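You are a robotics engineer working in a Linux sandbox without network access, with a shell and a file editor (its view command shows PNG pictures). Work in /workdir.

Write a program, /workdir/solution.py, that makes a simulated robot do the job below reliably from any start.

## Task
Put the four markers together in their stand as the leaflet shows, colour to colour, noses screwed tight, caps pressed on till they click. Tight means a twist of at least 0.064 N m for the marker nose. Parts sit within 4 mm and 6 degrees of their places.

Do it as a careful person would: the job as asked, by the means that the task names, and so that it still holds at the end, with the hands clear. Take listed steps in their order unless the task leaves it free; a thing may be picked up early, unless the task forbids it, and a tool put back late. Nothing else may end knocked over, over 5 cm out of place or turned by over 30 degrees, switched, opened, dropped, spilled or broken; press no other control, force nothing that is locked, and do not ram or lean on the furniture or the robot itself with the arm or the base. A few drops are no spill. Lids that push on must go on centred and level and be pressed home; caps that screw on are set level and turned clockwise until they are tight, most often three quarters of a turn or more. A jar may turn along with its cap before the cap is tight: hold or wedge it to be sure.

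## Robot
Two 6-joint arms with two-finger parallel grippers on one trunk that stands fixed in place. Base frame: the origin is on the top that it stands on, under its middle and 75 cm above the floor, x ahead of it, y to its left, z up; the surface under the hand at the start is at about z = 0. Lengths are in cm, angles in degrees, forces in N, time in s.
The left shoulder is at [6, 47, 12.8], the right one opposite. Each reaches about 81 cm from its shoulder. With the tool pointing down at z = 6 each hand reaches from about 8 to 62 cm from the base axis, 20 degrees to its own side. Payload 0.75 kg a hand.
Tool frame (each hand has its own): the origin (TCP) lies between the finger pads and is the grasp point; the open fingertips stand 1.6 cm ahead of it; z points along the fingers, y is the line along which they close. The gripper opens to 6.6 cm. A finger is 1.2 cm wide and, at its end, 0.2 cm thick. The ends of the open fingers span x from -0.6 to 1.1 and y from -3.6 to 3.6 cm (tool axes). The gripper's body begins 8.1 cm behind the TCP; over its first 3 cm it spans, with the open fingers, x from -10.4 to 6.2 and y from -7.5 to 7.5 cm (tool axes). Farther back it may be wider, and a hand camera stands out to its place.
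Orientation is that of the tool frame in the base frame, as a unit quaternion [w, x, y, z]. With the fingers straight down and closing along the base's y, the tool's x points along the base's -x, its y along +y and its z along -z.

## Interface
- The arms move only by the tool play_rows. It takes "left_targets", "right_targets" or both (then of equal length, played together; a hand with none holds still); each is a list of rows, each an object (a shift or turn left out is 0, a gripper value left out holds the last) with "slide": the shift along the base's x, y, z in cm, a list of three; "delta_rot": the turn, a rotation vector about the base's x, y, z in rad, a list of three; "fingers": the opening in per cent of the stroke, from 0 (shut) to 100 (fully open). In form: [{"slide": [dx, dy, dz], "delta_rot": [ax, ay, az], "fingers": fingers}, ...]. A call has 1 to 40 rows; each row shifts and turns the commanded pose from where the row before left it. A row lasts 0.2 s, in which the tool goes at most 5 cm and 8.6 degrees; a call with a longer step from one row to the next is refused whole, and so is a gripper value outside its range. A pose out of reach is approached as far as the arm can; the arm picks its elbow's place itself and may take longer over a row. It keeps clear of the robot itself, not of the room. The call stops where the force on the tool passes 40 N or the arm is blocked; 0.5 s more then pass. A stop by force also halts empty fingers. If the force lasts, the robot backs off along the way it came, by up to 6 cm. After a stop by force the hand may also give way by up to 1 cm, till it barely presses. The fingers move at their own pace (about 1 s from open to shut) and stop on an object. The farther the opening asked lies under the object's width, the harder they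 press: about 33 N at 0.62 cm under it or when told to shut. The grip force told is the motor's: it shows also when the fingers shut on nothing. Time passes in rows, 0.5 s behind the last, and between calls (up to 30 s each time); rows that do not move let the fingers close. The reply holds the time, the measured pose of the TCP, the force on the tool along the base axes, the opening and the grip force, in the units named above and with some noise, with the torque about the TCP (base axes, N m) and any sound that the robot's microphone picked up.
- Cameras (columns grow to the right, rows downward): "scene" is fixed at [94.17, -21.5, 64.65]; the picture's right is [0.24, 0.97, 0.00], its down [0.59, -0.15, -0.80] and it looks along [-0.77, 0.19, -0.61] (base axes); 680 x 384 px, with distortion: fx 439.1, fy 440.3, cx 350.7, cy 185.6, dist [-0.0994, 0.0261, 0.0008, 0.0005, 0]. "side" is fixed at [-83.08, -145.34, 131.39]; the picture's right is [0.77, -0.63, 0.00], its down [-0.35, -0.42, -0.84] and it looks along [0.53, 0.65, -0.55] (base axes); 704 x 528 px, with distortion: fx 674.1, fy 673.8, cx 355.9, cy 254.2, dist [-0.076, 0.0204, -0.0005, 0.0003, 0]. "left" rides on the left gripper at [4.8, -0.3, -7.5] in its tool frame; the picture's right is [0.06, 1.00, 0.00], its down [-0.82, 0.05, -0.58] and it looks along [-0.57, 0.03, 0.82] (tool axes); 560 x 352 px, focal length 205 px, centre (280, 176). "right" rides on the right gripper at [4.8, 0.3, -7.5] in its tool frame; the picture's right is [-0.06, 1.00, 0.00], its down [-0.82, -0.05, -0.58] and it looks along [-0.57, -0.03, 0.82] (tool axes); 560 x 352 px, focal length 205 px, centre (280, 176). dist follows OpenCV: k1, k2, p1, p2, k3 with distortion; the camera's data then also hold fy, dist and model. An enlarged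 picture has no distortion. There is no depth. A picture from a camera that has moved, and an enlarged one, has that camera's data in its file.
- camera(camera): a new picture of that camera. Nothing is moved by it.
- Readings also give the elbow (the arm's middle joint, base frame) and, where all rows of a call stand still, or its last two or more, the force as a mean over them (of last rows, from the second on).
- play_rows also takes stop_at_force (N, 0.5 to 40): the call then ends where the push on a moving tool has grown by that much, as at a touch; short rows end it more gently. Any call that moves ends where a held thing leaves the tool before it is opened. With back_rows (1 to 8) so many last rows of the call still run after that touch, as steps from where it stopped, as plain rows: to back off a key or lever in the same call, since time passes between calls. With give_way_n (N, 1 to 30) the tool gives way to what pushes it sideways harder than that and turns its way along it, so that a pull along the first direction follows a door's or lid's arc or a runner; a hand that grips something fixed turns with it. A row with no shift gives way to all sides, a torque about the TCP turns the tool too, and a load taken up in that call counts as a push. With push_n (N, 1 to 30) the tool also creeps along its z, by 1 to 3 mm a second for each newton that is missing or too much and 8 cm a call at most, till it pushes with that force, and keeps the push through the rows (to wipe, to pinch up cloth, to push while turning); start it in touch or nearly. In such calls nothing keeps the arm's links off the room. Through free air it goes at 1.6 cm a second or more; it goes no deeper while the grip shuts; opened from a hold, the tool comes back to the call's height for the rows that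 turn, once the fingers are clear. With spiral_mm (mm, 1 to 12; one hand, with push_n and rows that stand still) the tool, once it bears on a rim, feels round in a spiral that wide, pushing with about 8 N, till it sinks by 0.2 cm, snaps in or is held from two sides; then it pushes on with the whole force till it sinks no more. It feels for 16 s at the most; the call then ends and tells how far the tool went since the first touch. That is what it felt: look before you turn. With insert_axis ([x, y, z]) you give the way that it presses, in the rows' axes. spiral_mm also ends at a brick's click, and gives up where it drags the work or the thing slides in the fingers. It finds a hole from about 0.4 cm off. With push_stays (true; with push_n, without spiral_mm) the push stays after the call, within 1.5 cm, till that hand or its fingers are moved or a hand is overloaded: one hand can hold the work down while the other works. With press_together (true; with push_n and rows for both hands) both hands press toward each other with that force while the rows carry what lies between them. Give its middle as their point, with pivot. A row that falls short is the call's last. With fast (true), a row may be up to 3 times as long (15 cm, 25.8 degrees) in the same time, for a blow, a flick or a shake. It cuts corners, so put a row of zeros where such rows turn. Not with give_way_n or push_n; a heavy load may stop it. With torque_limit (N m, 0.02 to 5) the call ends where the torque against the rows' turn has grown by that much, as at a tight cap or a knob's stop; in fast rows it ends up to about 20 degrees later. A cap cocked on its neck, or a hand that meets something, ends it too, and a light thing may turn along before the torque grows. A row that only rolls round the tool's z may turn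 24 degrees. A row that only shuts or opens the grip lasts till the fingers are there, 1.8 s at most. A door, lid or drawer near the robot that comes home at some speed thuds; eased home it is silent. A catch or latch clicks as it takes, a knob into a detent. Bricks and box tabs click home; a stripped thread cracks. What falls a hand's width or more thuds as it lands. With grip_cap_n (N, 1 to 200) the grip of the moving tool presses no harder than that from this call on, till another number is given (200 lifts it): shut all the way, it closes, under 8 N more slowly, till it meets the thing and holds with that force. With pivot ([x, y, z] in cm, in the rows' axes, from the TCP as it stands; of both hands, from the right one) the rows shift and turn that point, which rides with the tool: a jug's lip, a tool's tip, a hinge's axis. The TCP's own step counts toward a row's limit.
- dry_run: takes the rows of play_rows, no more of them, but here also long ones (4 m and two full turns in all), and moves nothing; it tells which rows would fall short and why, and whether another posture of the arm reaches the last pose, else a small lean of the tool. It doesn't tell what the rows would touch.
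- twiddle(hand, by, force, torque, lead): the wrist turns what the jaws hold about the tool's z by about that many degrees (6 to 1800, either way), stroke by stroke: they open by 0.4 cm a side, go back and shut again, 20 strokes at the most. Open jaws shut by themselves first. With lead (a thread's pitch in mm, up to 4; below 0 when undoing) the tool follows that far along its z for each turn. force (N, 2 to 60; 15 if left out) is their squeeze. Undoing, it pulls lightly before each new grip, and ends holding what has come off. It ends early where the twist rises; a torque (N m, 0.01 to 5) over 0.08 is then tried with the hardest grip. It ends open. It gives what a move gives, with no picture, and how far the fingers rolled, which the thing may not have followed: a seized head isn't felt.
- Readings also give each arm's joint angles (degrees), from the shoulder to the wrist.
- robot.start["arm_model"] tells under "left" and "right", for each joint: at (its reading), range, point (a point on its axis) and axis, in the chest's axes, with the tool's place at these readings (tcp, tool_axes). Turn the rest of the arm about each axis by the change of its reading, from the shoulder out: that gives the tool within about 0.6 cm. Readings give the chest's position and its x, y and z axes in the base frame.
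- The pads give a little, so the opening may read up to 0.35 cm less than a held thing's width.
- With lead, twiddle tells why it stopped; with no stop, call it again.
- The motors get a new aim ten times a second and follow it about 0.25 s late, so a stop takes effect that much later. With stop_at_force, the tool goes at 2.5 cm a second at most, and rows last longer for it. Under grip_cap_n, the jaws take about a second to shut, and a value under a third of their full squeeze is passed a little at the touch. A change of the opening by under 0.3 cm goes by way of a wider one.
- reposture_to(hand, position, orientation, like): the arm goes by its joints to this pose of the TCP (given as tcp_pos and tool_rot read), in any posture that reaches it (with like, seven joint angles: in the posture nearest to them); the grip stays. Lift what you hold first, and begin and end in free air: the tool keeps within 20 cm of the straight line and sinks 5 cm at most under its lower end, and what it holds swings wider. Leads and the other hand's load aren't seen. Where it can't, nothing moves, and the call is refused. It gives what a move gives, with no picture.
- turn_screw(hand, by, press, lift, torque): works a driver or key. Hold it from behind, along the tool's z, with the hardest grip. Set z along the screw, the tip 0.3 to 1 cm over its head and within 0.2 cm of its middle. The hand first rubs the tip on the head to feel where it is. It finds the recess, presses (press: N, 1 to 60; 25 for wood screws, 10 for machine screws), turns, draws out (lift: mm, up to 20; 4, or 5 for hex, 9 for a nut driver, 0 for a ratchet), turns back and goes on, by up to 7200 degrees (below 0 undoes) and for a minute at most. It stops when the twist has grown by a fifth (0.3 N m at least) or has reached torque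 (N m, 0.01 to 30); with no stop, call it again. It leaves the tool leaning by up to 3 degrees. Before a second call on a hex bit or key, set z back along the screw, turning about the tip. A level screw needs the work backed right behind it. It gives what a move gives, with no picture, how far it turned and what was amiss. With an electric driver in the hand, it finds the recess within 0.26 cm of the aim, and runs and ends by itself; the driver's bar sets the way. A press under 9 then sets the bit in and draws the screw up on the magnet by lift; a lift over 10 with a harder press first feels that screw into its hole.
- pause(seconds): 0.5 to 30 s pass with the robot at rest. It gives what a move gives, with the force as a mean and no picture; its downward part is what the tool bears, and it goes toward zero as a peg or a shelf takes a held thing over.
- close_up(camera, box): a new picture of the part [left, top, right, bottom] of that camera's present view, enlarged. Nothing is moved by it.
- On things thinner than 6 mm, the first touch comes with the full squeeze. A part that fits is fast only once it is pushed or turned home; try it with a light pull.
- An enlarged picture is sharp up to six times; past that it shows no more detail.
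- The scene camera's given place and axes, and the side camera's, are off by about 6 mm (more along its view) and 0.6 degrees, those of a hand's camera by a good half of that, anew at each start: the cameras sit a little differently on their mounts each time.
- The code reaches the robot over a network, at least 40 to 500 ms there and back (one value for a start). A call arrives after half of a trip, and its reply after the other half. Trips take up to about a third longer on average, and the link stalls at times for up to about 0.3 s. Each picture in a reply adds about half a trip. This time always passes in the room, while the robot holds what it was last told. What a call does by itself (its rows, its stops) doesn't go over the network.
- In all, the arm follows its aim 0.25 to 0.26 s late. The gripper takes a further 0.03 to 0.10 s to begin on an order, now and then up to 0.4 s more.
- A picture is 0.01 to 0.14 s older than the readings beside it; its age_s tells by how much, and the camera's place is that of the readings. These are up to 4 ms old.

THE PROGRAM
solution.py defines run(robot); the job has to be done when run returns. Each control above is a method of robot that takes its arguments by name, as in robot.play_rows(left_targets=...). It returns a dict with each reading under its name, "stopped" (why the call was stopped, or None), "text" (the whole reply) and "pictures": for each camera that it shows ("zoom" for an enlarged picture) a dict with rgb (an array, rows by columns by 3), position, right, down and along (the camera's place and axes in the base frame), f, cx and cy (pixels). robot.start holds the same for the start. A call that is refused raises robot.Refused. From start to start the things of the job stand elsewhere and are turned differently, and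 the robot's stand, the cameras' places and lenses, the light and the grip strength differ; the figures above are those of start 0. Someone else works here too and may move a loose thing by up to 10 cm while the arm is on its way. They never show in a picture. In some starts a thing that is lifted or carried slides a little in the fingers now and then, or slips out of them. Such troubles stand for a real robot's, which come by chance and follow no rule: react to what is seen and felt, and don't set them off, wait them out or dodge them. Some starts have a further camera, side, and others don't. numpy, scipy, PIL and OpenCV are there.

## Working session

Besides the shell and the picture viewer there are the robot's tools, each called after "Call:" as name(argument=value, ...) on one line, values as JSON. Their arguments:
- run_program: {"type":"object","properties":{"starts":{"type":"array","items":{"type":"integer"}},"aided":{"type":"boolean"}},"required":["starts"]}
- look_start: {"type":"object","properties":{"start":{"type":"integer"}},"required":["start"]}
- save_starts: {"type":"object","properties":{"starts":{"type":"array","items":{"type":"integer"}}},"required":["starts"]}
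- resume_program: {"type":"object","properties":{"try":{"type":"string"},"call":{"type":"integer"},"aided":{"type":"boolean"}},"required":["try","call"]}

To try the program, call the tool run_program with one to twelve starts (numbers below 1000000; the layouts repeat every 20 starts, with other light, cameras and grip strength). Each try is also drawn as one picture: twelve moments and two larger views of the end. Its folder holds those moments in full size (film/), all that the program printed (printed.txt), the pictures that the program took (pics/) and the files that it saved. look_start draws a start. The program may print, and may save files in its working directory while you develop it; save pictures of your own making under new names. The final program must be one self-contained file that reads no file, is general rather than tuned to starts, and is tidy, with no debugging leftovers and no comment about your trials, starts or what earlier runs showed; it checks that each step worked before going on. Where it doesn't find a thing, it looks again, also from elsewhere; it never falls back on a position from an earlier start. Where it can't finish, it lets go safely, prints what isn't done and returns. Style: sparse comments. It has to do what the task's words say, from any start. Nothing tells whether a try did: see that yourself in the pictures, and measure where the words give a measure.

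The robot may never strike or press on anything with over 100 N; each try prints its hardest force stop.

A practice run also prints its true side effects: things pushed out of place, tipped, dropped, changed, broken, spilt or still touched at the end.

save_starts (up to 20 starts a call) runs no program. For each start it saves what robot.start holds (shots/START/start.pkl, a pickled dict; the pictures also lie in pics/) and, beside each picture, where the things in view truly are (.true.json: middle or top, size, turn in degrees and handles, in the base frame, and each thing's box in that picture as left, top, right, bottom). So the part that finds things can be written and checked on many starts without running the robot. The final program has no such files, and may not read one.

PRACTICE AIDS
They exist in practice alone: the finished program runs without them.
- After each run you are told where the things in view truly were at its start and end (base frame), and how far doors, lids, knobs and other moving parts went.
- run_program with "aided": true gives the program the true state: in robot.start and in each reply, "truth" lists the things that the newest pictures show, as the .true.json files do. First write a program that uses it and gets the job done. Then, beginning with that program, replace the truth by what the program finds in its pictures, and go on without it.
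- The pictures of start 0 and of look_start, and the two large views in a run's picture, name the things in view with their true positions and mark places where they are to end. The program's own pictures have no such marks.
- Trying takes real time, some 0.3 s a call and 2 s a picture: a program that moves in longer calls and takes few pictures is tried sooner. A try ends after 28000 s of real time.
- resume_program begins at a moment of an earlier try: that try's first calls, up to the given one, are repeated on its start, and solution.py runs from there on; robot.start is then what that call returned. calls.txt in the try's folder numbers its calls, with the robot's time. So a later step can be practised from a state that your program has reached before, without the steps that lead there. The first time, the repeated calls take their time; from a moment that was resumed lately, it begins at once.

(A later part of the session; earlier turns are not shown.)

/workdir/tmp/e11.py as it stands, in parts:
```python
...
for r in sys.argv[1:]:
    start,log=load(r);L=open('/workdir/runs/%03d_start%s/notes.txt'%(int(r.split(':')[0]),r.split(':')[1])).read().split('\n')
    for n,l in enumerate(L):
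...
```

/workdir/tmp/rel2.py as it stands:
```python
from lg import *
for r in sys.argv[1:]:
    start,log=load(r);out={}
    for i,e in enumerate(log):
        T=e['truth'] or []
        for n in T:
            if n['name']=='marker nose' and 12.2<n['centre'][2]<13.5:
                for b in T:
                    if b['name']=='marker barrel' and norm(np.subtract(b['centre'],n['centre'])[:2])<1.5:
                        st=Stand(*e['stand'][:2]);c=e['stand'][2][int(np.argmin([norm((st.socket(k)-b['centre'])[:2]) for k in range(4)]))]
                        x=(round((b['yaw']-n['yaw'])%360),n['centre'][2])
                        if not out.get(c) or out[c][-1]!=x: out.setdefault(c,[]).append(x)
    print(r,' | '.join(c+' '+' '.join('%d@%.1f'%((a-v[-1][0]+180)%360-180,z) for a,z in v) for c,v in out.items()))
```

Call:
run_program(starts=[500,502,504,505,507,510,511,514,517,518,503,509], aided=true)

```text
start 500: the program ran to its end; ended at 1628 s after 924 calls; force stops 0; side effects: none; picture: runs/028_start500/film.png
truly, at the start (base frame, cm): marker stand middle [27.9, 2.9, 1.9], turned -94.0 degrees; marker barrel middle [36.9, 29.0, 5.6], turned -90.0 degrees; ink cartridge middle [31.1, 22.0, 6.1], turned -90.0 degrees; marker barrel middle [25.3, 29.0, 5.6], turned -90.0 degrees; ink cartridge middle [42.7, 22.0, 6.1], turned -90.0 degrees; marker barrel middle [42.7, 29.0, 5.6], turned -90.0 degrees; ink cartridge middle [25.3, 22.0, 6.1], turned -90.0 degrees; marker barrel middle [31.1, 29.0, 5.6], turned -90.0 degrees; ink cartridge middle [36.9, 22.0, 6.1], turned -90.0 degrees; marker nose middle [20.1, -22.7, 3.0], turned -129.0 degrees; nib cap middle [18.1, -8.6, 2.0], turned -71.0 degrees; marker nose middle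 [19.5, 8.6, 3.0], turned 70.0 degrees; nib cap middle [41.3, -35.6, 2.0], turned -1.0 degrees; marker nose middle [46.6, -9.1, 3.0], turned -130.0 degrees; nib cap middle [14.2, -26.1, 2.0], turned -147.0 degrees; marker nose middle [29.4, -20.0, 3.8], turned -81.0 degrees
truly, at the end (base frame, cm): marker stand middle [27.9, 2.9, 1.9], turned -94.0 degrees; marker barrel middle [29.1, 12.7, 5.5], turned 49.0 degrees; ink cartridge middle [29.1, 12.7, 6.4], turned 45.0 degrees; marker barrel middle [28.7, 6.1, 5.5], turned -81.0 degrees; ink cartridge middle [28.8, 6.1, 6.4], turned 53.0 degrees; marker barrel middle [28.3, -0.4, 5.5], turned 58.0 degrees; ink cartridge middle [28.3, -0.4, 6.4], turned 75.0 degrees; marker barrel middle [27.9, -7.0, 5.5], turned -147.0 degrees; ink cartridge middle [27.9, -6.9, 6.4], turned 20.0 degrees; marker nose middle [29.1, 12.7, 12.4], turned -83.0 degrees; nib cap middle [29.1, 12.7, 14.2], turned -69.0 degrees; marker nose middle [28.7, 6.1, 12.4], turned -28.0 degrees; nib cap middle [28.7, 6.1, 14.2], turned 54.0 degrees; marker nose middle [28.3, -0.4, 12.4], turned 64.0 degrees; nib cap middle [28.3, -0.4, 14.2], turned 79.0 degrees; marker nose middle [29.4, -20.0, 3.8], turned -81.0 degrees
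green cartridge: the green cartridge slipped out of the fingers
green cartridge: no hand can take the green cartridge to the stand
green cartridge: no hand can take the green cartridge to the stand
green cartridge: no hand can take the green cartridge to the stand
green cartridge: the green cartridge stands 0.4 cm too high
red cap: the red cap slipped out of the fingers
not done: green cartridge, green nose, green cap
clock 1628 cpu 141 real 2340 pics 226

start 502: the program ran to its end; ended at 1707 s after 914 calls; force stops 0; side effects: none; picture: runs/028_start502/film.png
truly, at the start (base frame, cm): marker stand middle [27.5, 0.6, 1.9], turned 97.0 degrees; marker barrel middle [31.9, 29.0, 5.6], turned -90.0 degrees; ink cartridge middle [26.1, 22.0, 6.1], turned -90.0 degrees; marker barrel middle [20.3, 29.0, 5.6], turned -90.0 degrees; ink cartridge middle [37.7, 22.0, 6.1], turned -90.0 degrees; marker barrel middle [37.7, 29.0, 5.6], turned -90.0 degrees; ink cartridge middle [20.3, 22.0, 6.1], turned -90.0 degrees; marker barrel middle [26.1, 29.0, 5.6], turned -90.0 degrees; ink cartridge middle [31.9, 22.0, 6.1], turned -90.0 degrees; marker nose middle [22.1, -16.7, 3.8], turned -103.0 degrees; nib cap middle [16.7, 3.1, 2.0], turned -133.0 degrees; marker nose middle [20.3, -32.1, 3.0], turned 25.0 degrees; nib cap middle [45.7, -36.3, 2.0], turned 20.0 degrees; marker nose middle [47.4, -30.7, 3.0], turned 123.0 degrees; nib cap middle [40.4, -16.3, 2.8], turned 43.0 degrees; marker nose middle [13.0, -19.2, 3.0], turned 75.0 degrees
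truly, at the end (base frame, cm): marker stand middle [27.5, 0.6, 1.9], turned 97.0 degrees; marker barrel middle [27.9, -9.4, 5.5], turned 166.0 degrees; ink cartridge middle [27.9, -9.4, 6.4], turned -172.0 degrees; marker barrel middle [27.3, -2.8, 5.5], turned 41.0 degrees; ink cartridge middle [27.2, -2.8, 6.4], turned 47.0 degrees; marker barrel middle [26.5, 3.8, 5.5], turned 106.0 degrees; ink cartridge middle [26.5, 3.8, 6.4], turned 97.0 degrees; marker barrel middle [25.7, 10.3, 5.5], turned 35.0 degrees; ink cartridge middle [25.7, 10.2, 6.4], turned 82.0 degrees; marker nose middle [27.9, -9.4, 12.4], turned 152.0 degrees; nib cap middle [27.9, -9.4, 14.2], turned -105.0 degrees; marker nose middle [27.3, -2.8, 12.4], turned -139.0 degrees; nib cap middle [27.3, -2.8, 14.2], turned 169.0 degrees; marker nose middle [26.5, 3.8, 12.4], turned 111.0 degrees; nib cap middle [26.5, 3.8, 14.2], turned 73.0 degrees; marker nose middle [25.7, 10.3, 12.4], turned 11.0 degrees
red cartridge: the red cartridge slipped out of the fingers
red cap: the red cap slipped out of the fingers
all four markers are assembled
clock 1707 cpu 133 real 2502 pics 184

start 504: the program ran to its end; ended at 2104 s after 1078 calls; force stops 0; side effects: none; picture: runs/028_start504/film.png
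truly, at the start (base frame, cm): marker stand middle [35.4, 0.3, 1.9], turned 0.0 degrees; marker barrel middle [41.0, 34.1, 5.6], turned -89.0 degrees; ink cartridge middle [35.3, 27.0, 6.1], turned -89.0 degrees; marker barrel middle [29.4, 34.0, 5.6], turned -89.0 degrees; ink cartridge middle [46.9, 27.1, 6.1], turned -89.0 degrees; marker barrel middle [46.8, 34.1, 5.6], turned -89.0 degrees; ink cartridge middle [29.5, 27.0, 6.1], turned -89.0 degrees; marker barrel middle [35.2, 34.0, 5.6], turned -89.0 degrees; ink cartridge middle [41.1, 27.1, 6.1], turned -89.0 degrees; marker nose middle [38.5, -33.7, 3.0], turned 175.0 degrees; nib cap middle [38.7, -8.2, 2.0], turned -170.0 degrees; marker nose middle [46.1, 13.2, 3.0], turned 52.0 degrees; nib cap middle [31.8, -21.8, 2.8], turned -104.0 degrees; marker nose middle [18.0, -19.0, 1.1], turned 46.0 degrees; nib cap middle [46.5, -32.7, 2.0], turned -171.0 degrees; marker nose middle [29.5, -8.2, 3.0], turned 165.0 degrees
truly, at the end (base frame, cm): marker stand middle [35.4, 0.2, 1.9], turned -1.0 degrees; marker barrel middle [25.5, 0.9, 5.5], turned -73.0 degrees; ink cartridge middle [25.5, 1.0, 6.4], turned -12.0 degrees; marker barrel middle [32.1, 0.9, 5.5], turned -4.0 degrees; marker barrel middle [38.7, 0.8, 5.5], turned -42.0 degrees; ink cartridge middle [38.7, 0.8, 6.4], turned 4.0 degrees; marker barrel middle [45.3, 0.7, 5.5], turned -58.0 degrees; ink cartridge middle [45.4, 0.8, 6.4], turned -148.0 degrees; marker nose middle [25.5, 0.9, 12.4], turned -106.0 degrees; nib cap middle [25.5, 0.9, 14.2], turned 178.0 degrees; marker nose middle [32.1, 0.9, 12.4], turned 141.0 degrees; nib cap middle [32.1, 0.9, 14.2], turned 152.0 degrees; marker nose middle [38.7, 0.8, 12.4], turned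 105.0 degrees; nib cap middle [38.7, 0.8, 14.2], turned -8.0 degrees; marker nose middle [45.3, 0.7, 12.4], turned -146.0 degrees; nib cap middle [45.3, 0.7, 14.2], turned -67.0 degrees
red cartridge: the red cartridge slipped out of the fingers
blue nose: the blue nose is not where it was
blue nose: the blue nose is not where it was
blue nose: the blue nose slipped out of the fingers
all four markers are assembled
clock 2103 cpu 139 real 3259 pics 194

start 505: the program ran to its end; ended at 1778 s after 974 calls; force stops 0; side effects: none; picture: runs/028_start505/film.png
truly, at the start (base frame, cm): marker stand middle [27.3, -4.3, 1.9], turned -180.0 degrees; marker barrel middle [36.9, 29.0, 5.6], turned -90.0 degrees; ink cartridge middle [31.1, 22.0, 6.1], turned -90.0 degrees; marker barrel middle [25.3, 29.0, 5.6], turned -90.0 degrees; ink cartridge middle [42.7, 22.0, 6.1], turned -90.0 degrees; marker barrel middle [42.7, 29.0, 5.6], turned -90.0 degrees; ink cartridge middle [25.3, 22.0, 6.1], turned -90.0 degrees; marker barrel middle [31.1, 29.0, 5.6], turned -90.0 degrees; ink cartridge middle [36.9, 22.0, 6.1], turned -90.0 degrees; marker nose middle [28.0, -27.5, 3.8], turned 179.0 degrees; nib cap middle [39.0, -23.8, 2.8], turned 110.0 degrees; marker nose middle [25.5, -34.2, 3.0], turned 3.0 degrees; nib cap middle [53.4, -30.6, 2.0], turned 179.0 degrees; marker nose middle [35.7, -30.9, 3.0], turned 28.0 degrees; nib cap middle [37.6, 13.0, 2.0], turned 148.0 degrees; marker nose middle [45.2, 0.1, 3.0], turned -46.0 degrees
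truly, at the end (base frame, cm): marker stand middle [27.3, -4.3, 1.9], turned -180.0 degrees; marker barrel middle [37.2, -4.9, 5.5], turned -33.0 degrees; ink cartridge middle [37.2, -4.9, 6.4], turned -121.0 degrees; marker barrel middle [30.6, -4.9, 5.5], turned -19.0 degrees; ink cartridge middle [30.7, -4.8, 6.4], turned -127.0 degrees; marker barrel middle [24.0, -4.9, 5.5], turned 141.0 degrees; ink cartridge middle [24.0, -4.8, 6.4], turned -17.0 degrees; marker barrel middle [17.3, -4.9, 5.5], turned -63.0 degrees; ink cartridge middle [17.3, -5.0, 6.4], turned -111.0 degrees; marker nose middle [37.2, -4.9, 12.4], turned 162.0 degrees; nib cap middle [37.2, -4.9, 14.2], turned 129.0 degrees; marker nose middle [30.6, -4.9, 12.4], turned 67.0 degrees; nib cap middle [30.6, -4.9, 14.2], turned 78.0 degrees; marker nose middle [24.0, -4.9, 12.4], turned 53.0 degrees; nib cap middle [24.0, -4.9, 14.2], turned 27.0 degrees; marker nose middle [17.3, -4.9, 12.4], turned -23.0 degrees
blue barrel: the blue barrel slipped out of the fingers
red nose: the red nose slipped out of the fingers
all four markers are assembled
clock 1778 cpu 123 real 2806 pics 163

start 507: the program ran to its end; ended at 1611 s after 1015 calls; force stops 0; side effects: none; picture: runs/028_start507/film.png
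truly, at the start (base frame, cm): marker stand middle [33.9, -3.6, 1.9], turned -89.0 degrees; marker barrel middle [42.1, 24.1, 5.6], turned -90.0 degrees; ink cartridge middle [36.2, 17.1, 6.1], turned -90.0 degrees; marker barrel middle [30.5, 24.2, 5.6], turned -90.0 degrees; ink cartridge middle [47.8, 17.1, 6.1], turned -90.0 degrees; marker barrel middle [47.9, 24.1, 5.6], turned -90.0 degrees; ink cartridge middle [30.4, 17.2, 6.1], turned -90.0 degrees; marker barrel middle [36.3, 24.1, 5.6], turned -90.0 degrees; ink cartridge middle [42.0, 17.1, 6.1], turned -90.0 degrees; marker nose middle [24.4, -20.6, 3.0], turned 64.0 degrees; nib cap middle [34.6, -20.4, 2.8], turned -59.0 degrees; marker nose middle [22.5, 0.8, 3.0], turned 119.0 degrees; nib cap middle [44.8, -24.0, 2.8], turned -168.0 degrees; marker nose middle [55.6, -28.0, 3.0], turned 19.0 degrees; nib cap middle [42.9, -9.6, 2.0], turned -71.0 degrees; marker nose middle [22.6, -5.0, 3.0], turned -48.0 degrees
truly, at the end (base frame, cm): marker stand middle [33.9, -3.6, 1.9], turned -89.0 degrees; marker barrel middle [34.4, 6.3, 5.5], turned 22.0 degrees; ink cartridge middle [34.4, 6.4, 6.4], turned 51.0 degrees; marker barrel middle [34.4, -0.3, 5.5], turned 21.0 degrees; ink cartridge middle [34.4, -0.3, 6.4], turned 22.0 degrees; marker barrel middle [34.6, -7.0, 5.5], turned 109.0 degrees; ink cartridge middle [34.6, -6.9, 6.4], turned 158.0 degrees; marker barrel middle [34.6, -13.5, 5.5], turned 108.0 degrees; ink cartridge middle [34.6, -13.5, 6.4], turned 90.0 degrees; marker nose middle [34.4, 6.3, 12.4], turned -32.0 degrees; nib cap middle [34.4, 6.3, 14.2], turned -166.0 degrees; marker nose middle [34.4, -0.3, 12.4], turned -115.0 degrees; nib cap middle [34.4, -0.3, 14.2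], turned -135.0 degrees; marker nose middle [34.6, -7.0, 12.4], turned 71.0 degrees; nib cap middle [34.6, -7.0, 14.2], turned 81.0 degrees; marker nose middle [34.6, -13.5, 12.4], turned -150.0 degrees
blue nose: the left arm was stopped: out of reach
green cap: the green cap slipped out of the fingers
all four markers are assembled
clock 1611 cpu 121 real 2494 pics 172

start 510: the program ran to its end; ended at 1663 s after 966 calls; force stops 0; side effects: none; picture: runs/028_start510/film.png
truly, at the start (base frame, cm): marker stand middle [33.7, -10.5, 1.9], turned 1.0 degrees; marker barrel middle [41.9, 24.0, 5.6], turned -90.0 degrees; ink cartridge middle [36.1, 17.0, 6.1], turned -90.0 degrees; marker barrel middle [30.3, 24.0, 5.6], turned -90.0 degrees; ink cartridge middle [47.7, 17.0, 6.1], turned -90.0 degrees; marker barrel middle [47.7, 24.0, 5.6], turned -90.0 degrees; ink cartridge middle [30.3, 17.0, 6.1], turned -90.0 degrees; marker barrel middle [36.1, 24.0, 5.6], turned -90.0 degrees; ink cartridge middle [41.9, 17.0, 6.1], turned -90.0 degrees; marker nose middle [49.3, 8.4, 3.0], turned 29.0 degrees; nib cap middle [56.9, -28.2, 2.0], turned -177.0 degrees; marker nose middle [45.1, -18.2, 3.0], turned -4.0 degrees; nib cap middle [25.4, -18.3, 2.0], turned 41.0 degrees; marker nose middle [43.2, 8.7, 3.0], turned 142.0 degrees; nib cap middle [42.8, -39.9, 2.0], turned -55.0 degrees; marker nose middle [48.9, 0.3, 3.0], turned 95.0 degrees
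truly, at the end (base frame, cm): marker stand middle [33.7, -10.5, 1.9], turned 1.0 degrees; marker barrel middle [23.8, -10.1, 5.5], turned 44.0 degrees; ink cartridge middle [23.7, -10.1, 6.4], turned -86.0 degrees; marker barrel middle [30.3, -9.9, 5.5], turned 125.0 degrees; ink cartridge middle [30.3, -9.9, 6.4], turned 70.0 degrees; marker barrel middle [37.0, -9.8, 5.5], turned 75.0 degrees; ink cartridge middle [37.0, -9.8, 6.4], turned 123.0 degrees; marker barrel middle [43.6, -9.8, 5.5], turned 82.0 degrees; ink cartridge middle [43.6, -9.7, 6.4], turned 87.0 degrees; marker nose middle [23.8, -10.1, 12.4], turned 72.0 degrees; nib cap middle [23.8, -10.1, 14.2], turned -145.0 degrees; marker nose middle [30.3, -9.9, 12.4], turned 3.0 degrees; nib cap middle [30.3, -9.9, 14.2], turned -35.0 degrees; marker nose middle [37.0, -9.8, 12.4], turned -137.0 degrees; nib cap middle [37.0, -9.8, 14.2], turned -67.0 degrees; marker nose middle [43.6, -9.8, 12.4], turned -124.0 degrees
green cartridge: the green cartridge slipped out of the fingers
green cap: the green cap slipped out of the fingers
all four markers are assembled
clock 1663 cpu 118 real 2537 pics 165

start 511: the program ran to its end; ended at 1930 s after 1071 calls; force stops 0; side effects: none; picture: runs/028_start511/film.png
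truly, at the start (base frame, cm): marker stand middle [35.2, 0.2, 1.9], turned 173.0 degrees; marker barrel middle [41.9, 24.0, 5.6], turned -90.0 degrees; ink cartridge middle [36.1, 17.0, 6.1], turned -90.0 degrees; marker barrel middle [30.3, 24.0, 5.6], turned -90.0 degrees; ink cartridge middle [47.7, 17.0, 6.1], turned -90.0 degrees; marker barrel middle [47.7, 24.0, 5.6], turned -90.0 degrees; ink cartridge middle [30.3, 17.0, 6.1], turned -90.0 degrees; marker barrel middle [36.1, 24.0, 5.6], turned -90.0 degrees; ink cartridge middle [41.9, 17.0, 6.1], turned -90.0 degrees; marker nose middle [44.1, -28.9, 3.8], turned 36.0 degrees; nib cap middle [31.2, -14.5, 2.0], turned 138.0 degrees; marker nose middle [32.8, -41.2, 3.0], turned -23.0 degrees; nib cap middle [25.2, -40.0, 2.0], turned -151.0 degrees; marker nose middle [49.5, -30.9, 3.8], turned -120.0 degrees; nib cap middle [32.4, -22.7, 2.8], turned -78.0 degrees; marker nose middle [33.8, 9.8, 3.0], turned -71.0 degrees
truly, at the end (base frame, cm): marker stand middle [35.3, 0.3, 1.9], turned 173.0 degrees; marker barrel middle [45.0, -1.6, 5.5], turned 116.0 degrees; ink cartridge middle [44.9, -1.5, 6.4], turned -124.0 degrees; marker barrel middle [38.4, -0.7, 5.5], turned 11.0 degrees; ink cartridge middle [38.3, -0.7, 6.4], turned 7.0 degrees; marker barrel middle [31.9, 0.1, 5.5], turned -49.0 degrees; ink cartridge middle [31.8, 0.0, 6.4], turned -34.0 degrees; marker barrel middle [25.3, 1.0, 5.5], turned 149.0 degrees; ink cartridge middle [25.3, 1.0, 6.4], turned -131.0 degrees; marker nose middle [45.0, -1.6, 12.4], turned -78.0 degrees; nib cap middle [45.0, -1.6, 14.2], turned -101.0 degrees; marker nose middle [38.4, -0.7, 12.4], turned -107.0 degrees; nib cap middle [38.4, -0.7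, 14.2], turned -14.0 degrees; marker nose middle [31.9, 0.1, 12.4], turned -106.0 degrees; nib cap middle [31.9, 0.1, 14.2], turned -63.0 degrees; marker nose middle [25.3, 1.0, 12.4], turned 136.0 degrees
black nose: the black nose slipped out of the fingers
all four markers are assembled
clock 1930 cpu 113 real 2973 pics 152

start 514: the program ran to its end; ended at 1805 s after 999 calls; force stops 0; side effects: none; picture: runs/028_start514/film.png
truly, at the start (base frame, cm): marker stand middle [20.7, 13.7, 1.9], turned -165.0 degrees; marker barrel middle [36.9, 34.0, 5.6], turned -90.0 degrees; ink cartridge middle [31.1, 27.0, 6.1], turned -90.0 degrees; marker barrel middle [25.3, 34.0, 5.6], turned -90.0 degrees; ink cartridge middle [42.7, 27.0, 6.1], turned -90.0 degrees; marker barrel middle [42.7, 34.0, 5.6], turned -90.0 degrees; ink cartridge middle [25.3, 27.0, 6.1], turned -90.0 degrees; marker barrel middle [31.1, 34.0, 5.6], turned -90.0 degrees; ink cartridge middle [36.9, 27.0, 6.1], turned -90.0 degrees; marker nose middle [16.1, -13.5, 1.1], turned -127.0 degrees; nib cap middle [29.8, -2.0, 2.0], turned -167.0 degrees; marker nose middle [45.0, 12.6, 3.0], turned 9.0 degrees; nib cap middle [45.2, 4.4, 2.0], turned 156.0 degrees; marker nose middle [49.6, -32.0, 3.0], turned 50.0 degrees; nib cap middle [20.2, -24.8, 1.1], turned -32.0 degrees; marker nose middle [23.9, 0.5, 3.0], turned -77.0 degrees
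truly, at the end (base frame, cm): marker stand middle [20.7, 13.6, 1.9], turned -165.0 degrees; marker barrel middle [30.3, 15.7, 5.5], turned 143.0 degrees; ink cartridge middle [30.3, 15.6, 6.4], turned -66.0 degrees; marker barrel middle [24.0, 13.9, 5.5], turned -11.0 degrees; ink cartridge middle [23.9, 13.9, 6.4], turned 77.0 degrees; marker barrel middle [17.7, 12.2, 5.5], turned -12.0 degrees; ink cartridge middle [17.7, 12.2, 6.4], turned 19.0 degrees; marker barrel middle [11.3, 10.5, 5.5], turned -96.0 degrees; ink cartridge middle [11.3, 10.6, 6.4], turned -86.0 degrees; marker nose middle [30.3, 15.7, 12.4], turned 7.0 degrees; nib cap middle [30.3, 15.7, 14.2], turned -150.0 degrees; marker nose middle [24.0, 13.9, 12.4], turned 92.0 degrees; nib cap middle [24.0, 13.9, 14.2], turned 126.0 degrees; marker nose middle [17.7, 12.2, 12.4], turned 133.0 degrees; nib cap middle [17.7, 12.2, 14.2], turned 138.0 degrees; marker nose middle [11.3, 10.5, 12.4], turned 16.0 degrees
red barrel: the red barrel slipped out of the fingers
green nose: the green nose slipped out of the fingers
all four markers are assembled
clock 1805 cpu 129 real 2881 pics 174

start 517: the program ran to its end; ended at 2084 s after 1134 calls; force stops 0; side effects: none; picture: runs/028_start517/film.png
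truly, at the start (base frame, cm): marker stand middle [28.6, -4.5, 1.9], turned 160.0 degrees; marker barrel middle [41.9, 24.0, 5.6], turned -90.0 degrees; ink cartridge middle [36.1, 17.0, 6.1], turned -90.0 degrees; marker barrel middle [30.3, 24.0, 5.6], turned -90.0 degrees; ink cartridge middle [47.7, 17.0, 6.1], turned -90.0 degrees; marker barrel middle [47.7, 24.0, 5.6], turned -90.0 degrees; ink cartridge middle [30.3, 17.0, 6.1], turned -90.0 degrees; marker barrel middle [36.1, 24.0, 5.6], turned -90.0 degrees; ink cartridge middle [41.9, 17.0, 6.1], turned -90.0 degrees; marker nose middle [39.0, 7.1, 3.0], turned -10.0 degrees; nib cap middle [56.8, -32.2, 2.0], turned 124.0 degrees; marker nose middle [22.6, -28.5, 3.0], turned -8.0 degrees; nib cap middle [26.5, -23.3, 2.8], turned 67.0 degrees; marker nose middle [39.5, -19.4, 3.8], turned 21.0 degrees; nib cap middle [52.6, -24.4, 1.2], turned 102.0 degrees; marker nose middle [46.8, -10.0, 3.0], turned 165.0 degrees
truly, at the end (base frame, cm): marker stand middle [28.7, -4.5, 1.9], turned 160.0 degrees; marker barrel middle [37.7, -8.6, 5.5], turned 15.0 degrees; ink cartridge middle [37.8, -8.6, 6.4], turned -149.0 degrees; marker barrel middle [31.5, -6.2, 5.5], turned -80.0 degrees; ink cartridge middle [31.5, -6.1, 6.4], turned -22.0 degrees; marker barrel middle [43.9, 24.0, 3.5], turned -93.0 degrees; ink cartridge middle [30.3, 17.1, 6.1], turned -90.0 degrees; marker barrel middle [19.2, -1.6, 5.5], turned 38.0 degrees; ink cartridge middle [19.2, -1.7, 6.4], turned 22.0 degrees; marker nose middle [37.7, -8.6, 12.4], turned -25.0 degrees; nib cap middle [37.7, -8.6, 14.2], turned 67.0 degrees; marker nose middle [31.5, -6.2, 12.4], turned 44.0 degrees; nib cap middle [31.5, -6.2, 14.2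], turned 34.0 degrees; marker nose middle [39.5, -19.4, 3.8], turned 21.0 degrees; nib cap middle [52.7, -24.7, 1.1], turned 102.0 degrees; marker nose middle [19.2, -1.6, 12.4], turned 130.0 degrees
blue barrel: the blue barrel slipped out of the fingers
blue barrel: the blue barrel is not where it was
blue barrel: the blue barrel is not where it was
blue barrel: the blue barrel is not where it was
blue barrel: the blue barrel is not where it was
red nose: the red nose stands 0.3 cm too high
red nose: the red nose is not tight
not done: blue barrel, blue cartridge, blue nose, blue cap
clock 2084 cpu 137 real 3139 pics 207

start 518: the program ran to its end; ended at 1752 s after 951 calls; force stops 0; side effects: none; picture: runs/028_start518/film.png
truly, at the start (base frame, cm): marker stand middle [26.1, 1.4, 1.9], turned -174.0 degrees; marker barrel middle [31.9, 29.0, 5.6], turned -90.0 degrees; ink cartridge middle [26.1, 22.0, 6.1], turned -90.0 degrees; marker barrel middle [20.3, 29.0, 5.6], turned -90.0 degrees; ink cartridge middle [37.7, 22.0, 6.1], turned -90.0 degrees; marker barrel middle [37.7, 29.0, 5.6], turned -90.0 degrees; ink cartridge middle [20.3, 22.0, 6.1], turned -90.0 degrees; marker barrel middle [26.1, 29.0, 5.6], turned -90.0 degrees; ink cartridge middle [31.9, 22.0, 6.1], turned -90.0 degrees; marker nose middle [13.3, -20.7, 3.0], turned -175.0 degrees; nib cap middle [35.8, -23.1, 2.8], turned -19.0 degrees; marker nose middle [38.9, -16.1, 3.8], turned -112.0 degrees; nib cap middle [20.4, -15.4, 2.8], turned -25.0 degrees; marker nose middle [38.4, 12.3, 3.0], turned 14.0 degrees; nib cap middle [18.6, -31.0, 1.1], turned -178.0 degrees; marker nose middle [30.2, -10.1, 3.0], turned 56.0 degrees
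truly, at the end (base frame, cm): marker stand middle [26.1, 1.4, 1.9], turned -174.0 degrees; marker barrel middle [36.1, 1.9, 5.5], turned -71.0 degrees; ink cartridge middle [36.1, 1.8, 6.4], turned -52.0 degrees; marker barrel middle [29.5, 1.1, 5.5], turned 70.0 degrees; ink cartridge middle [29.5, 1.1, 6.4], turned 2.0 degrees; marker barrel middle [22.9, 0.4, 5.5], turned -141.0 degrees; ink cartridge middle [22.9, 0.4, 6.4], turned -54.0 degrees; marker barrel middle [16.3, -0.1, 5.5], turned 179.0 degrees; ink cartridge middle [22.4, -11.5, 0.7], turned 116.0 degrees; marker nose middle [36.1, 1.9, 12.4], turned -15.0 degrees; nib cap middle [36.1, 1.9, 14.2], turned -111.0 degrees; marker nose middle [29.5, 1.1, 12.4], turned 34.0 degrees; nib cap middle [29.5, 1.1, 14.2], turned -43.0 degrees; marker nose middle [22.9, 0.4, 12.4], turned 139.0 degrees; nib cap middle [22.9, 0.4, 14.2], turned -15.0 degrees; marker nose middle [30.2, -10.1, 3.0], turned 56.0 degrees
green cartridge: the green cartridge slipped out of the fingers
green cartridge: the fingers did not close on the green cartridge
green cartridge: the green cartridge is not where it was
green cartridge: the green cartridge is not where it was
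green cartridge: the green cartridge is not where it was
blue nose: the blue nose slipped out of the fingers
not done: green cartridge, green nose, green cap
clock 1752 cpu 141 real 2555 pics 198

start 503: the program ran to its end; ended at 1703 s after 956 calls; force stops 0; side effects: none; picture: runs/028_start503/film.png
truly, at the start (base frame, cm): marker stand middle [24.0, 5.8, 1.9], turned 144.0 degrees; marker barrel middle [41.9, 34.0, 5.6], turned -90.0 degrees; ink cartridge middle [36.1, 27.0, 6.1], turned -90.0 degrees; marker barrel middle [30.3, 34.0, 5.6], turned -90.0 degrees; ink cartridge middle [47.7, 27.0, 6.1], turned -90.0 degrees; marker barrel middle [47.7, 34.0, 5.6], turned -90.0 degrees; ink cartridge middle [30.3, 27.0, 6.1], turned -90.0 degrees; marker barrel middle [36.1, 34.0, 5.6], turned -90.0 degrees; ink cartridge middle [41.9, 27.0, 6.1], turned -90.0 degrees; marker nose middle [34.6, -34.8, 3.0], turned -121.0 degrees; nib cap middle [42.7, 1.7, 2.0], turned -142.0 degrees; marker nose middle [45.1, -6.7, 3.0], turned 167.0 degrees; nib cap middle [25.0, -6.0, 1.1], turned -98.0 degrees; marker nose middle [21.7, -19.7, 3.0], turned -130.0 degrees; nib cap middle [48.2, -0.6, 2.0], turned 63.0 degrees; marker nose middle [58.5, -21.2, 3.0], turned -82.0 degrees
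truly, at the end (base frame, cm): marker stand middle [24.0, 5.7, 1.9], turned 144.0 degrees; marker barrel middle [31.8, -0.5, 5.5], turned 125.0 degrees; ink cartridge middle [31.8, -0.5, 6.4], turned -116.0 degrees; marker barrel middle [26.2, 3.3, 5.5], turned 82.0 degrees; ink cartridge middle [26.2, 3.4, 6.4], turned 25.0 degrees; marker barrel middle [20.9, 7.2, 5.5], turned 18.0 degrees; ink cartridge middle [20.9, 7.3, 6.4], turned 83.0 degrees; marker barrel middle [15.6, 11.0, 5.5], turned -17.0 degrees; ink cartridge middle [15.6, 11.0, 6.4], turned -16.0 degrees; marker nose middle [31.8, -0.5, 12.4], turned 171.0 degrees; nib cap middle [31.8, -0.5, 14.2], turned 174.0 degrees; marker nose middle [26.2, 3.3, 12.4], turned -31.0 degrees; nib cap middle [26.2, 3.3, 14.2], turned -98.0 degrees; marker nose middle [20.9, 7.2, 12.4], turned -103.0 degrees; nib cap middle [20.9, 7.2, 14.2], turned 108.0 degrees; marker nose middle [15.6, 11.0, 12.4], turned 67.0 degrees
green cartridge: the green cartridge slipped out of the fingers
green cap: the green cap slipped out of the fingers
all four markers are assembled
clock 1703 cpu 123 real 2671 pics 168

start 509: the program ran to its end; ended at 1868 s after 1142 calls; force stops 0; side effects: none; picture: runs/028_start509/film.png
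truly, at the start (base frame, cm): marker stand middle [31.6, 6.6, 1.9], turned -175.0 degrees; marker barrel middle [36.9, 29.0, 5.6], turned -90.0 degrees; ink cartridge middle [31.1, 22.0, 6.1], turned -90.0 degrees; marker barrel middle [25.3, 29.0, 5.6], turned -90.0 degrees; ink cartridge middle [42.7, 22.0, 6.1], turned -90.0 degrees; marker barrel middle [42.7, 29.0, 5.6], turned -90.0 degrees; ink cartridge middle [25.3, 22.0, 6.1], turned -90.0 degrees; marker barrel middle [31.1, 29.0, 5.6], turned -90.0 degrees; ink cartridge middle [36.9, 22.0, 6.1], turned -90.0 degrees; marker nose middle [39.8, -22.6, 3.8], turned 174.0 degrees; nib cap middle [51.6, -22.3, 2.0], turned 108.0 degrees; marker nose middle [40.6, -7.3, 3.0], turned -154.0 degrees; nib cap middle [19.0, -10.2, 2.0], turned -67.0 degrees; marker nose middle [34.4, -20.0, 3.8], turned 103.0 degrees; nib cap middle [35.5, -7.0, 2.0], turned 34.0 degrees; marker nose middle [17.2, -23.3, 3.0], turned 76.0 degrees
truly, at the end (base frame, cm): marker stand middle [31.6, 6.6, 1.9], turned -175.0 degrees; marker barrel middle [34.5, -5.2, 1.2], turned 93.0 degrees; ink cartridge middle [32.9, -5.4, 1.1], turned 95.0 degrees; marker barrel middle [34.9, 6.4, 5.5], turned 32.0 degrees; ink cartridge middle [34.9, 6.4, 6.4], turned 16.0 degrees; marker barrel middle [28.4, 5.7, 5.5], turned 38.0 degrees; ink cartridge middle [28.4, 5.7, 6.4], turned 71.0 degrees; marker barrel middle [21.8, 5.1, 5.5], turned -17.0 degrees; ink cartridge middle [21.7, 5.0, 6.4], turned -58.0 degrees; marker nose middle [27.0, -6.0, 1.3], turned 94.0 degrees; nib cap middle [51.2, -22.4, 2.0], turned 99.0 degrees; marker nose middle [34.9, 6.4, 12.4], turned 11.0 degrees; nib cap middle [34.9, 6.4, 14.2], turned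 -38.0 degrees; marker nose middle [28.4, 5.7, 12.4], turned -113.0 degrees; nib cap middle [28.4, 5.7, 14.2], turned 53.0 degrees; marker nose middle [21.8, 5.1, 12.4], turned 46.0 degrees
blue cartridge: the blue cartridge is not on its marker
black nose: the fingers did not close on the black nose
black nose: the black nose slipped out of the fingers
black nose: the black nose does not go in
black nose: the fingers did not close on the black nose
black nose: the black nose is not where it was
not done: black nose, black cap
clock 1868 cpu 162 real 2906 pics 234
```

```bash
cd /workdir; grep "TROUBLE\|PLUNGE\|INJECT" runs/028_*/notes.txt | sed 's#runs/028_start##; s#/notes.txt##' | cut -c1-170; cd tmp; timeout 200 python3 rel2.py 28:500 28:502 28:504 28:505 28:507 28:510 28:511 28:514 28:517 28:518 28:503 28:509 2>&1 | cut -c1-200 | head -70
```

```text
500: 354.6 #213 p70 INJECT drop green cartridge 5 29 [36.04 19.88  9.38]
500: 356.9 #215 p70 TROUBLE the green cartridge slipped out of the fingers
500: 370.9 #224 p71 TROUBLE the green cartridge is not on its marker
500: 413.5 #251 p84 TROUBLE no hand can take the green cartridge to the stand
500: 587.5 #359 p115 TROUBLE no hand can take the green cartridge to the stand
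500: 643.3 #393 p128 TROUBLE no hand can take the green cartridge to the stand
500: 756.5 #457 p147 TROUBLE the green cartridge stands 0.4 cm too high
500:1420.4 #822 p197 INJECT drop red cap 1 15 [ 42.03 -33.28   3.94]
500:1423.2 #824 p197 TROUBLE the red cap slipped out of the fingers
500:1441.4 #833 p198 TROUBLE the red cap is not on its marker
502: 324.9 #191 p52 INJECT drop red cartridge 4 9 [35.71  8.01  9.38]
502: 327.4 #193 p52 TROUBLE the red cartridge slipped out of the fingers
502: 348.0 #203 p53 TROUBLE the red cartridge is not on its marker
502:1547.7 #829 p167 INJECT drop red cap 20 21 [27.4  -2.84 18.4 ]
502:1550.5 #831 p167 TROUBLE the red cap slipped out of the fingers
503: 414.6 #271 p64 INJECT drop green cartridge 3 10 [34.06 19.13  7.48]
503: 417.0 #273 p64 TROUBLE the green cartridge slipped out of the fingers
503: 434.9 #282 p65 TROUBLE the green cartridge is not on its marker
503:1553.8 #880 p145 INJECT drop green cap 1 30 [ 47.21 -24.11   4.14]
503:1556.0 #882 p145 TROUBLE the green cap slipped out of the fingers
503:1574.3 #891 p146 TROUBLE the green cap is not on its marker
504: 419.1 #245 p60 INJECT drop red cartridge 5 9 [40.5   9.48  9.94]
504: 422.0 #247 p60 TROUBLE the red cartridge slipped out of the fingers
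504: 437.7 #256 p61 TROUBLE the red cartridge is not on its marker
504: 912.0 #488 p97 TROUBLE the blue nose is not where it was
504: 984.0 #525 p111 TROUBLE the blue nose is not where it was
504:1519.9 #794 p145 INJECT drop blue nose 7 25 [ 20.9  -17.2   12.59]
504:1522.8 #796 p145 TROUBLE the blue nose slipped out of the fingers
504:1543.2 #806 p146 TROUBLE the blue nose is not on its marker
505: 194.4 #111 p32 INJECT drop blue barrel 12 15 [29.63  0.55 12.34]
505: 196.8 #113 p32 TROUBLE the blue barrel slipped out of the fingers
505: 210.1 #121 p33 TROUBLE the blue barrel is not on its marker
505: 799.7 #461 p94 INJECT drop red nose 1 10 [ 26.86 -30.94   5.04]
505: 802.3 #463 p94 TROUBLE the red nose slipped out of the fingers
505: 816.5 #472 p95 TROUBLE the red nose is not on its marker
507: 683.0 #480 p90 TROUBLE the left arm was stopped: out of reach
507:1324.7 #846 p131 INJECT drop green cap 1 12 [46.17  4.85  6.29]
507:1326.9 #848 p131 TROUBLE the green cap slipped out of the fingers
507:1342.3 #857 p132 TROUBLE the green cap is not on its marker
509: 382.7 #263 p63 TROUBLE the blue cartridge is not on its marker
509: 461.8 #309 p72 TROUBLE the fingers did not close on the black nose
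509: 538.3 #353 p86 INJECT drop black nose 5 18 [ 44.16 -13.87   6.47]
509: 540.8 #355 p86 TROUBLE the black nose slipped out of the fingers
509: 555.3 #364 p87 TROUBLE the black nose is not on its marker
509:1495.7 #938 p174 TROUBLE the black nose does not go in
509:1585.9 #983 p188 TROUBLE the fingers did not close on the black nose
509:1650.4 #1019 p202 TROUBLE the black nose is not where it was
510: 272.1 #175 p44 INJECT drop green cartridge 1 20 [41.72 17.12  6.74]
510: 274.2 #177 p44 TROUBLE the green cartridge slipped out of the fingers
510: 294.1 #187 p45 TROUBLE the green cartridge is not on its marker
510:1351.3 #792 p123 INJECT drop green cap 3 20 [ 34.09 -29.07   7.18]
510:1353.4 #794 p123 TROUBLE the green cap slipped out of the fingers
510:1367.4 #803 p124 TROUBLE the green cap is not on its marker
511: 450.0 #292 p70 INJECT drop black nose 2 10 [ 46.71 -22.19   6.34]
511: 452.2 #294 p70 TROUBLE the black nose slipped out of the fingers
511: 466.9 #303 p71 TROUBLE the black nose is not on its marker
514: 136.1 #85 p26 INJECT drop red barrel 9 13 [23.19 14.65 16.25]
514: 138.4 #87 p26 TROUBLE the red barrel slipped out of the fingers
514: 156.0 #96 p27 TROUBLE the red barrel is not on its marker
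514:1016.4 #590 p111 INJECT drop green nose 8 14 [20.03 -0.88  4.69]
514:1018.7 #592 p111 TROUBLE the green nose slipped out of the fingers
514:1036.7 #601 p112 TROUBLE the green nose is not on its marker
517: 177.3 #107 p32 INJECT drop blue barrel 1 14 [48.95 23.84  7.67]
517: 179.6 #109 p32 TROUBLE the blue barrel slipped out of the fingers
517: 193.2 #118 p33 TROUBLE the blue barrel is not on its marker
517: 247.8 #147 p47 TROUBLE the blue barrel is not where it was
517: 363.3 #217 p67 TROUBLE the blue barrel is not where it was
517: 429.5 #254 p81 TROUBLE the blue barrel is not where it was
517: 489.1 #290 p95 TROUBLE the blue barrel is not where it was
517:1223.6 #700 p146 TROUBLE the red nose stands 0.3 cm too high
517:1470.9 #825 p162 TROUBLE the red nose is not tight
518: 409.8 #249 p62 INJECT drop green cartridge 25 31 [18.4   0.37 17.43]
518: 412.4 #251 p62 TROUBLE the green cartridge slipped out of the fingers
518: 425.9 #259 p63 TROUBLE the green cartridge is not on its marker
518: 487.8 #292 p77 TROUBLE the fingers did not close on the green cartridge
518: 553.3 #328 p91 TROUBLE the green cartridge is not where it was
518: 620.5 #364 p105 TROUBLE the green cartridge is not where it was
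518: 686.0 #400 p119 TROUBLE the green cartridge is not where it was
518:1263.4 #695 p153 INJECT drop blue nose 1 15 [38.6  12.    6.14]
518:1266.1 #697 p153 TROUBLE the blue nose slipped out of the fingers
518:1281.4 #706 p154 TROUBLE the blue nose is not on its marker
28:500 blue 0@13.0 0@12.4 | red 1@13.0 1@12.4 0@12.4 | black -1@13.0 -1@12.4 0@12.4
28:502 black -1@13.2 0@13.0 0@12.4 | red 0@13.0 0@12.4 | blue 0@13.1 0@13.0 0@12.4 | green 0@13.0 0@12.4
28:504 green 0@13.0 0@12.4 | red -1@13.0 0@13.0 -1@12.4 0@12.4 | black 0@13.0 0@12.4 | blue -1@13.0 -1@12.4 0@12.4
28:505 black 0@13.0 -1@12.4 0@12.4 | red 0@13.0 0@12.4 | blue -1@13.0 0@12.4 | green 1@13.0 1@12.4 0@12.4
28:507 green 0@13.0 0@12.4 -1@12.4 0@12.4 | blue 0@13.0 0@12.4 | red 0@13.0 0@12.4 | black 0@13.2 0@13.0 -1@12.4 0@12.4
28:510 green -1@13.0 -1@12.4 0@12.4 | blue 0@13.0 0@12.4 | red 1@13.0 1@12.4 0@12.4 | black 0@13.0 0@12.4
28:511 black 0@13.0 1@12.4 0@12.4 | red 0@13.0 -1@12.4 0@12.4 | blue 1@13.0 1@12.4 0@12.4 | green 0@13.0 1@13.0 0@12.4
28:514 black -85@13.1 -97@12.9 -1@12.4 0@12.4 | red 2@13.0 1@12.4 0@12.4 | green 0@13.0 -1@12.4 0@12.4 | blue 6@13.0 0@12.4
28:517 black 0@13.0 1@12.4 0@12.4 | red 0@13.0 0@12.4 | green 0@13.0 0@12.4
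28:518 black 0@13.0 1@12.4 0@12.4 | red 0@13.0 0@12.4 | blue 0@13.0 0@12.4
28:503 black 0@13.0 1@12.4 0@12.4 | red 0@13.0 0@12.4 | blue -1@13.0 0@12.4 | green 0@13.0 -1@12.4 0@12.4
28:509 red 1@13.0 0@12.4 | blue 5@13.0 0@12.4 | green 4@13.0 5@13.0 1@12.4 0@12.4 | black -1@13.2 0@13.0 -1@13.0 -2@13.0 0@13.0
```

```bash
cd /workdir/tmp; cat rel2.py | head -40; cat n.sh; ./n.sh 028 509 360 560 | cut -c1-190 | head -90
```

```text
from lg import *
for r in sys.argv[1:]:
    start,log=load(r);out={}
    for i,e in enumerate(log):
        T=e['truth'] or []
        for n in T:
            if n['name']=='marker nose' and 12.2<n['centre'][2]<13.5:
                for b in T:
                    if b['name']=='marker barrel' and norm(np.subtract(b['centre'],n['centre'])[:2])<1.5:
                        st=Stand(*e['stand'][:2]);c=e['stand'][2][int(np.argmin([norm((st.socket(k)-b['centre'])[:2]) for k in range(4)]))]
                        x=(round((b['yaw']-n['yaw'])%360),n['centre'][2])
                        if not out.get(c) or out[c][-1]!=x: out.setdefault(c,[]).append(x)
    print(r,' | '.join(c+' '+' '.join('%d@%.1f'%((a-v[-1][0]+180)%360-180,z) for a,z in v) for c,v in out.items()))
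#!/bin/bash
# n.sh run start [from clock] [to clock]
awk -v a=${3:-0} -v b=${4:-99999} '$1>=a && $1<=b' /workdir/runs/$(printf %03d $1)_start$2/notes.txt | grep -v "  rack\|guesses\|^ *[0-9.]* #[0-9]* p[0-9]*   stand" | sed 's/stopped in row \([0-9]*\) ([a-z]* hand): the force on the tool changed[^[]*got/STOP\1/; s/  */ /g' | cut -c1-190./n.sh: line 3: printf: 028: invalid octal number
awk: fatal: cannot open file `/workdir/runs/002_start509/notes.txt' for reading: No such file or directory
```

```bash
cd /workdir/tmp; ./n.sh 28 509 355 570 | cut -c1-170 | head -100
```

```text
 356.4 #241 p60 align [0.81 0.99 0.87] agree 0.96 slid [ 0.02 -0.06 0.24] tilt [ 0.17 -1.11] miss [0.52 0.31 2.82] tool [-0.11 0.23 -0.03]
 359.0 #244 p62 align [0.84 0.98 0.87] agree 0.95 slid [-0.02 0.01 -0.02] tilt [0.2 0.35] miss [ 0.04 -0.04 1.51] tool [-0.1 0.23 0.02]
 363.4 #248 p62 over [ 0.41 -0.76 -3.1 ]
 366.6 #251 p62 over [ 0.34 -0.72 -3.73]
 369.9 #254 p62 over [ 0.7 -1.04 -2.39]
 373.8 #258 p62 over [ 0.37 -0.33 -1.85]
 375.6 #259 p62 enter [ 0.66 -0.69 6.44] None [3.1, -5.3, 1.7]
 380.4 #260 p62 sink short -0.03 None False [0.6, -1.2, 1.4]
 381.4 #261 p62 let go [-0.14 -0.1 -0.16]
 382.7 #263 p63 inspect blue cartridge [0.02 0.01 0.03] [0.12 0.01] merit 0.62 agree 0.00
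 382.7 #263 p63 TROUBLE the blue cartridge is not on its marker
 401.4 #272 p64 inspect blue cartridge [0.01 0.03 0.07] [0.04 0.17] merit 0.88 agree 0.00
 403.1 #274 p65 inspect blue cartridge [0.01 0.03 0.06] [0. 0.14] merit 0.92 agree 0.00
 403.1 #274 p65 pick green cartridge [37.7 22.1 6.1] left lean 0 spin 90
 412.4 #276 p66 sight green cartridge [-0.24 0.17 0.29] [-0.01 0. 1. ] share 0.86 agree 1.00 [0.85 0.66 0.85 0.86 0.59]
 417.9 #279 p66 at grip [-0.03 0.03 0.03]
 420.4 #281 p66 insert green cartridge [22.51 5.02 10.25] spin 60
 429.2 #286 p68 align [0.91 0.97 0.89] agree 0.88 slid [-0.06 0.04 -0.01] tilt [ 0.46 -0.38] miss [ 0.01 -0.28 3.01] tool [-0.08 0.15 0.03]
 432.0 #289 p70 align [0.94 1. 0.88] agree 0.88 slid [ 0. -0. -0.04] tilt [0.07 0.15] miss [-0.12 -0.01 1.57] tool [-0.03 0.14 0.02]
 436.6 #293 p70 over [ 0.33 -0.44 -1.09]
 440.6 #297 p70 over [ 0.06 -0.51 -1.06]
 442.4 #298 p70 enter [-0.78 0.98 3.56] None [1.7, -4.9, 1.4]
 447.3 #299 p70 sink short -0.13 None False [0.0, -0.9, 2.1]
 448.3 #300 p70 let go [ 0. 0.02 -0.06]
 449.6 #302 p71 inspect green cartridge [-0.04 -0.03 0.01] [-0.22 -0.17] merit 0.76 agree 0.00
 449.6 #302 p71 pick black nose [ 52.71 -22.06 3. ] right lean 40 spin 75
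 453.5 #304 p72 sight black nose [-0.03 0.99 -0.46] [-0.01 0. 1. ] share 0.48 agree 0.94 [0.48 0.48 0.48 0.48 0.48 0.47 0.13 0.48 0.46 0.21]
 460.5 #308 p72 at grip [-0.16 -0.29 -0.18]
 461.8 #309 p72 TROUBLE the fingers did not close on the black nose
 516.2 #344 p85 stand [32.38 6.85 3.7 ] -174.45315471825413 0.9839048285514346
 516.2 #344 p85 stock [50.38 8.14 0.7 ] [array([34.4, 25.6, 0. ]), array([ 34.4, -21.2, 0. ])] [] [('black barrel', [42.3, 7.2, 5.5]), ('red barrel', [35.7, 6.6, 5.5]), (
 516.2 #344 p85 pick black nose [ 40.65 -22.21 3.8 ] right lean 40 spin 150
 526.8 #346 p86 sight black nose [-0.52 0.07 0.19] [-0. -0. 1.] share 0.74 agree 0.98 [0.73 0.74 0.73 0.69 0.72 0.73 0.23 0.14 0.73 0.74]
 534.1 #350 p86 at grip [ 0.02 -0.07 -0.22]
 536.6 #352 p86 insert black nose [42.3 7.21 10.25] spin 60
 538.3 #353 p86 INJECT drop black nose 5 18 [ 44.16 -13.87 6.47]
 540.8 #355 p86 TROUBLE the black nose slipped out of the fingers
 555.3 #364 p87 inspect black nose [-0.09 0.04 0.11] [-0.08 0.01] merit 0.15 agree 0.00
 555.3 #364 p87 TROUBLE the black nose is not on its marker
```

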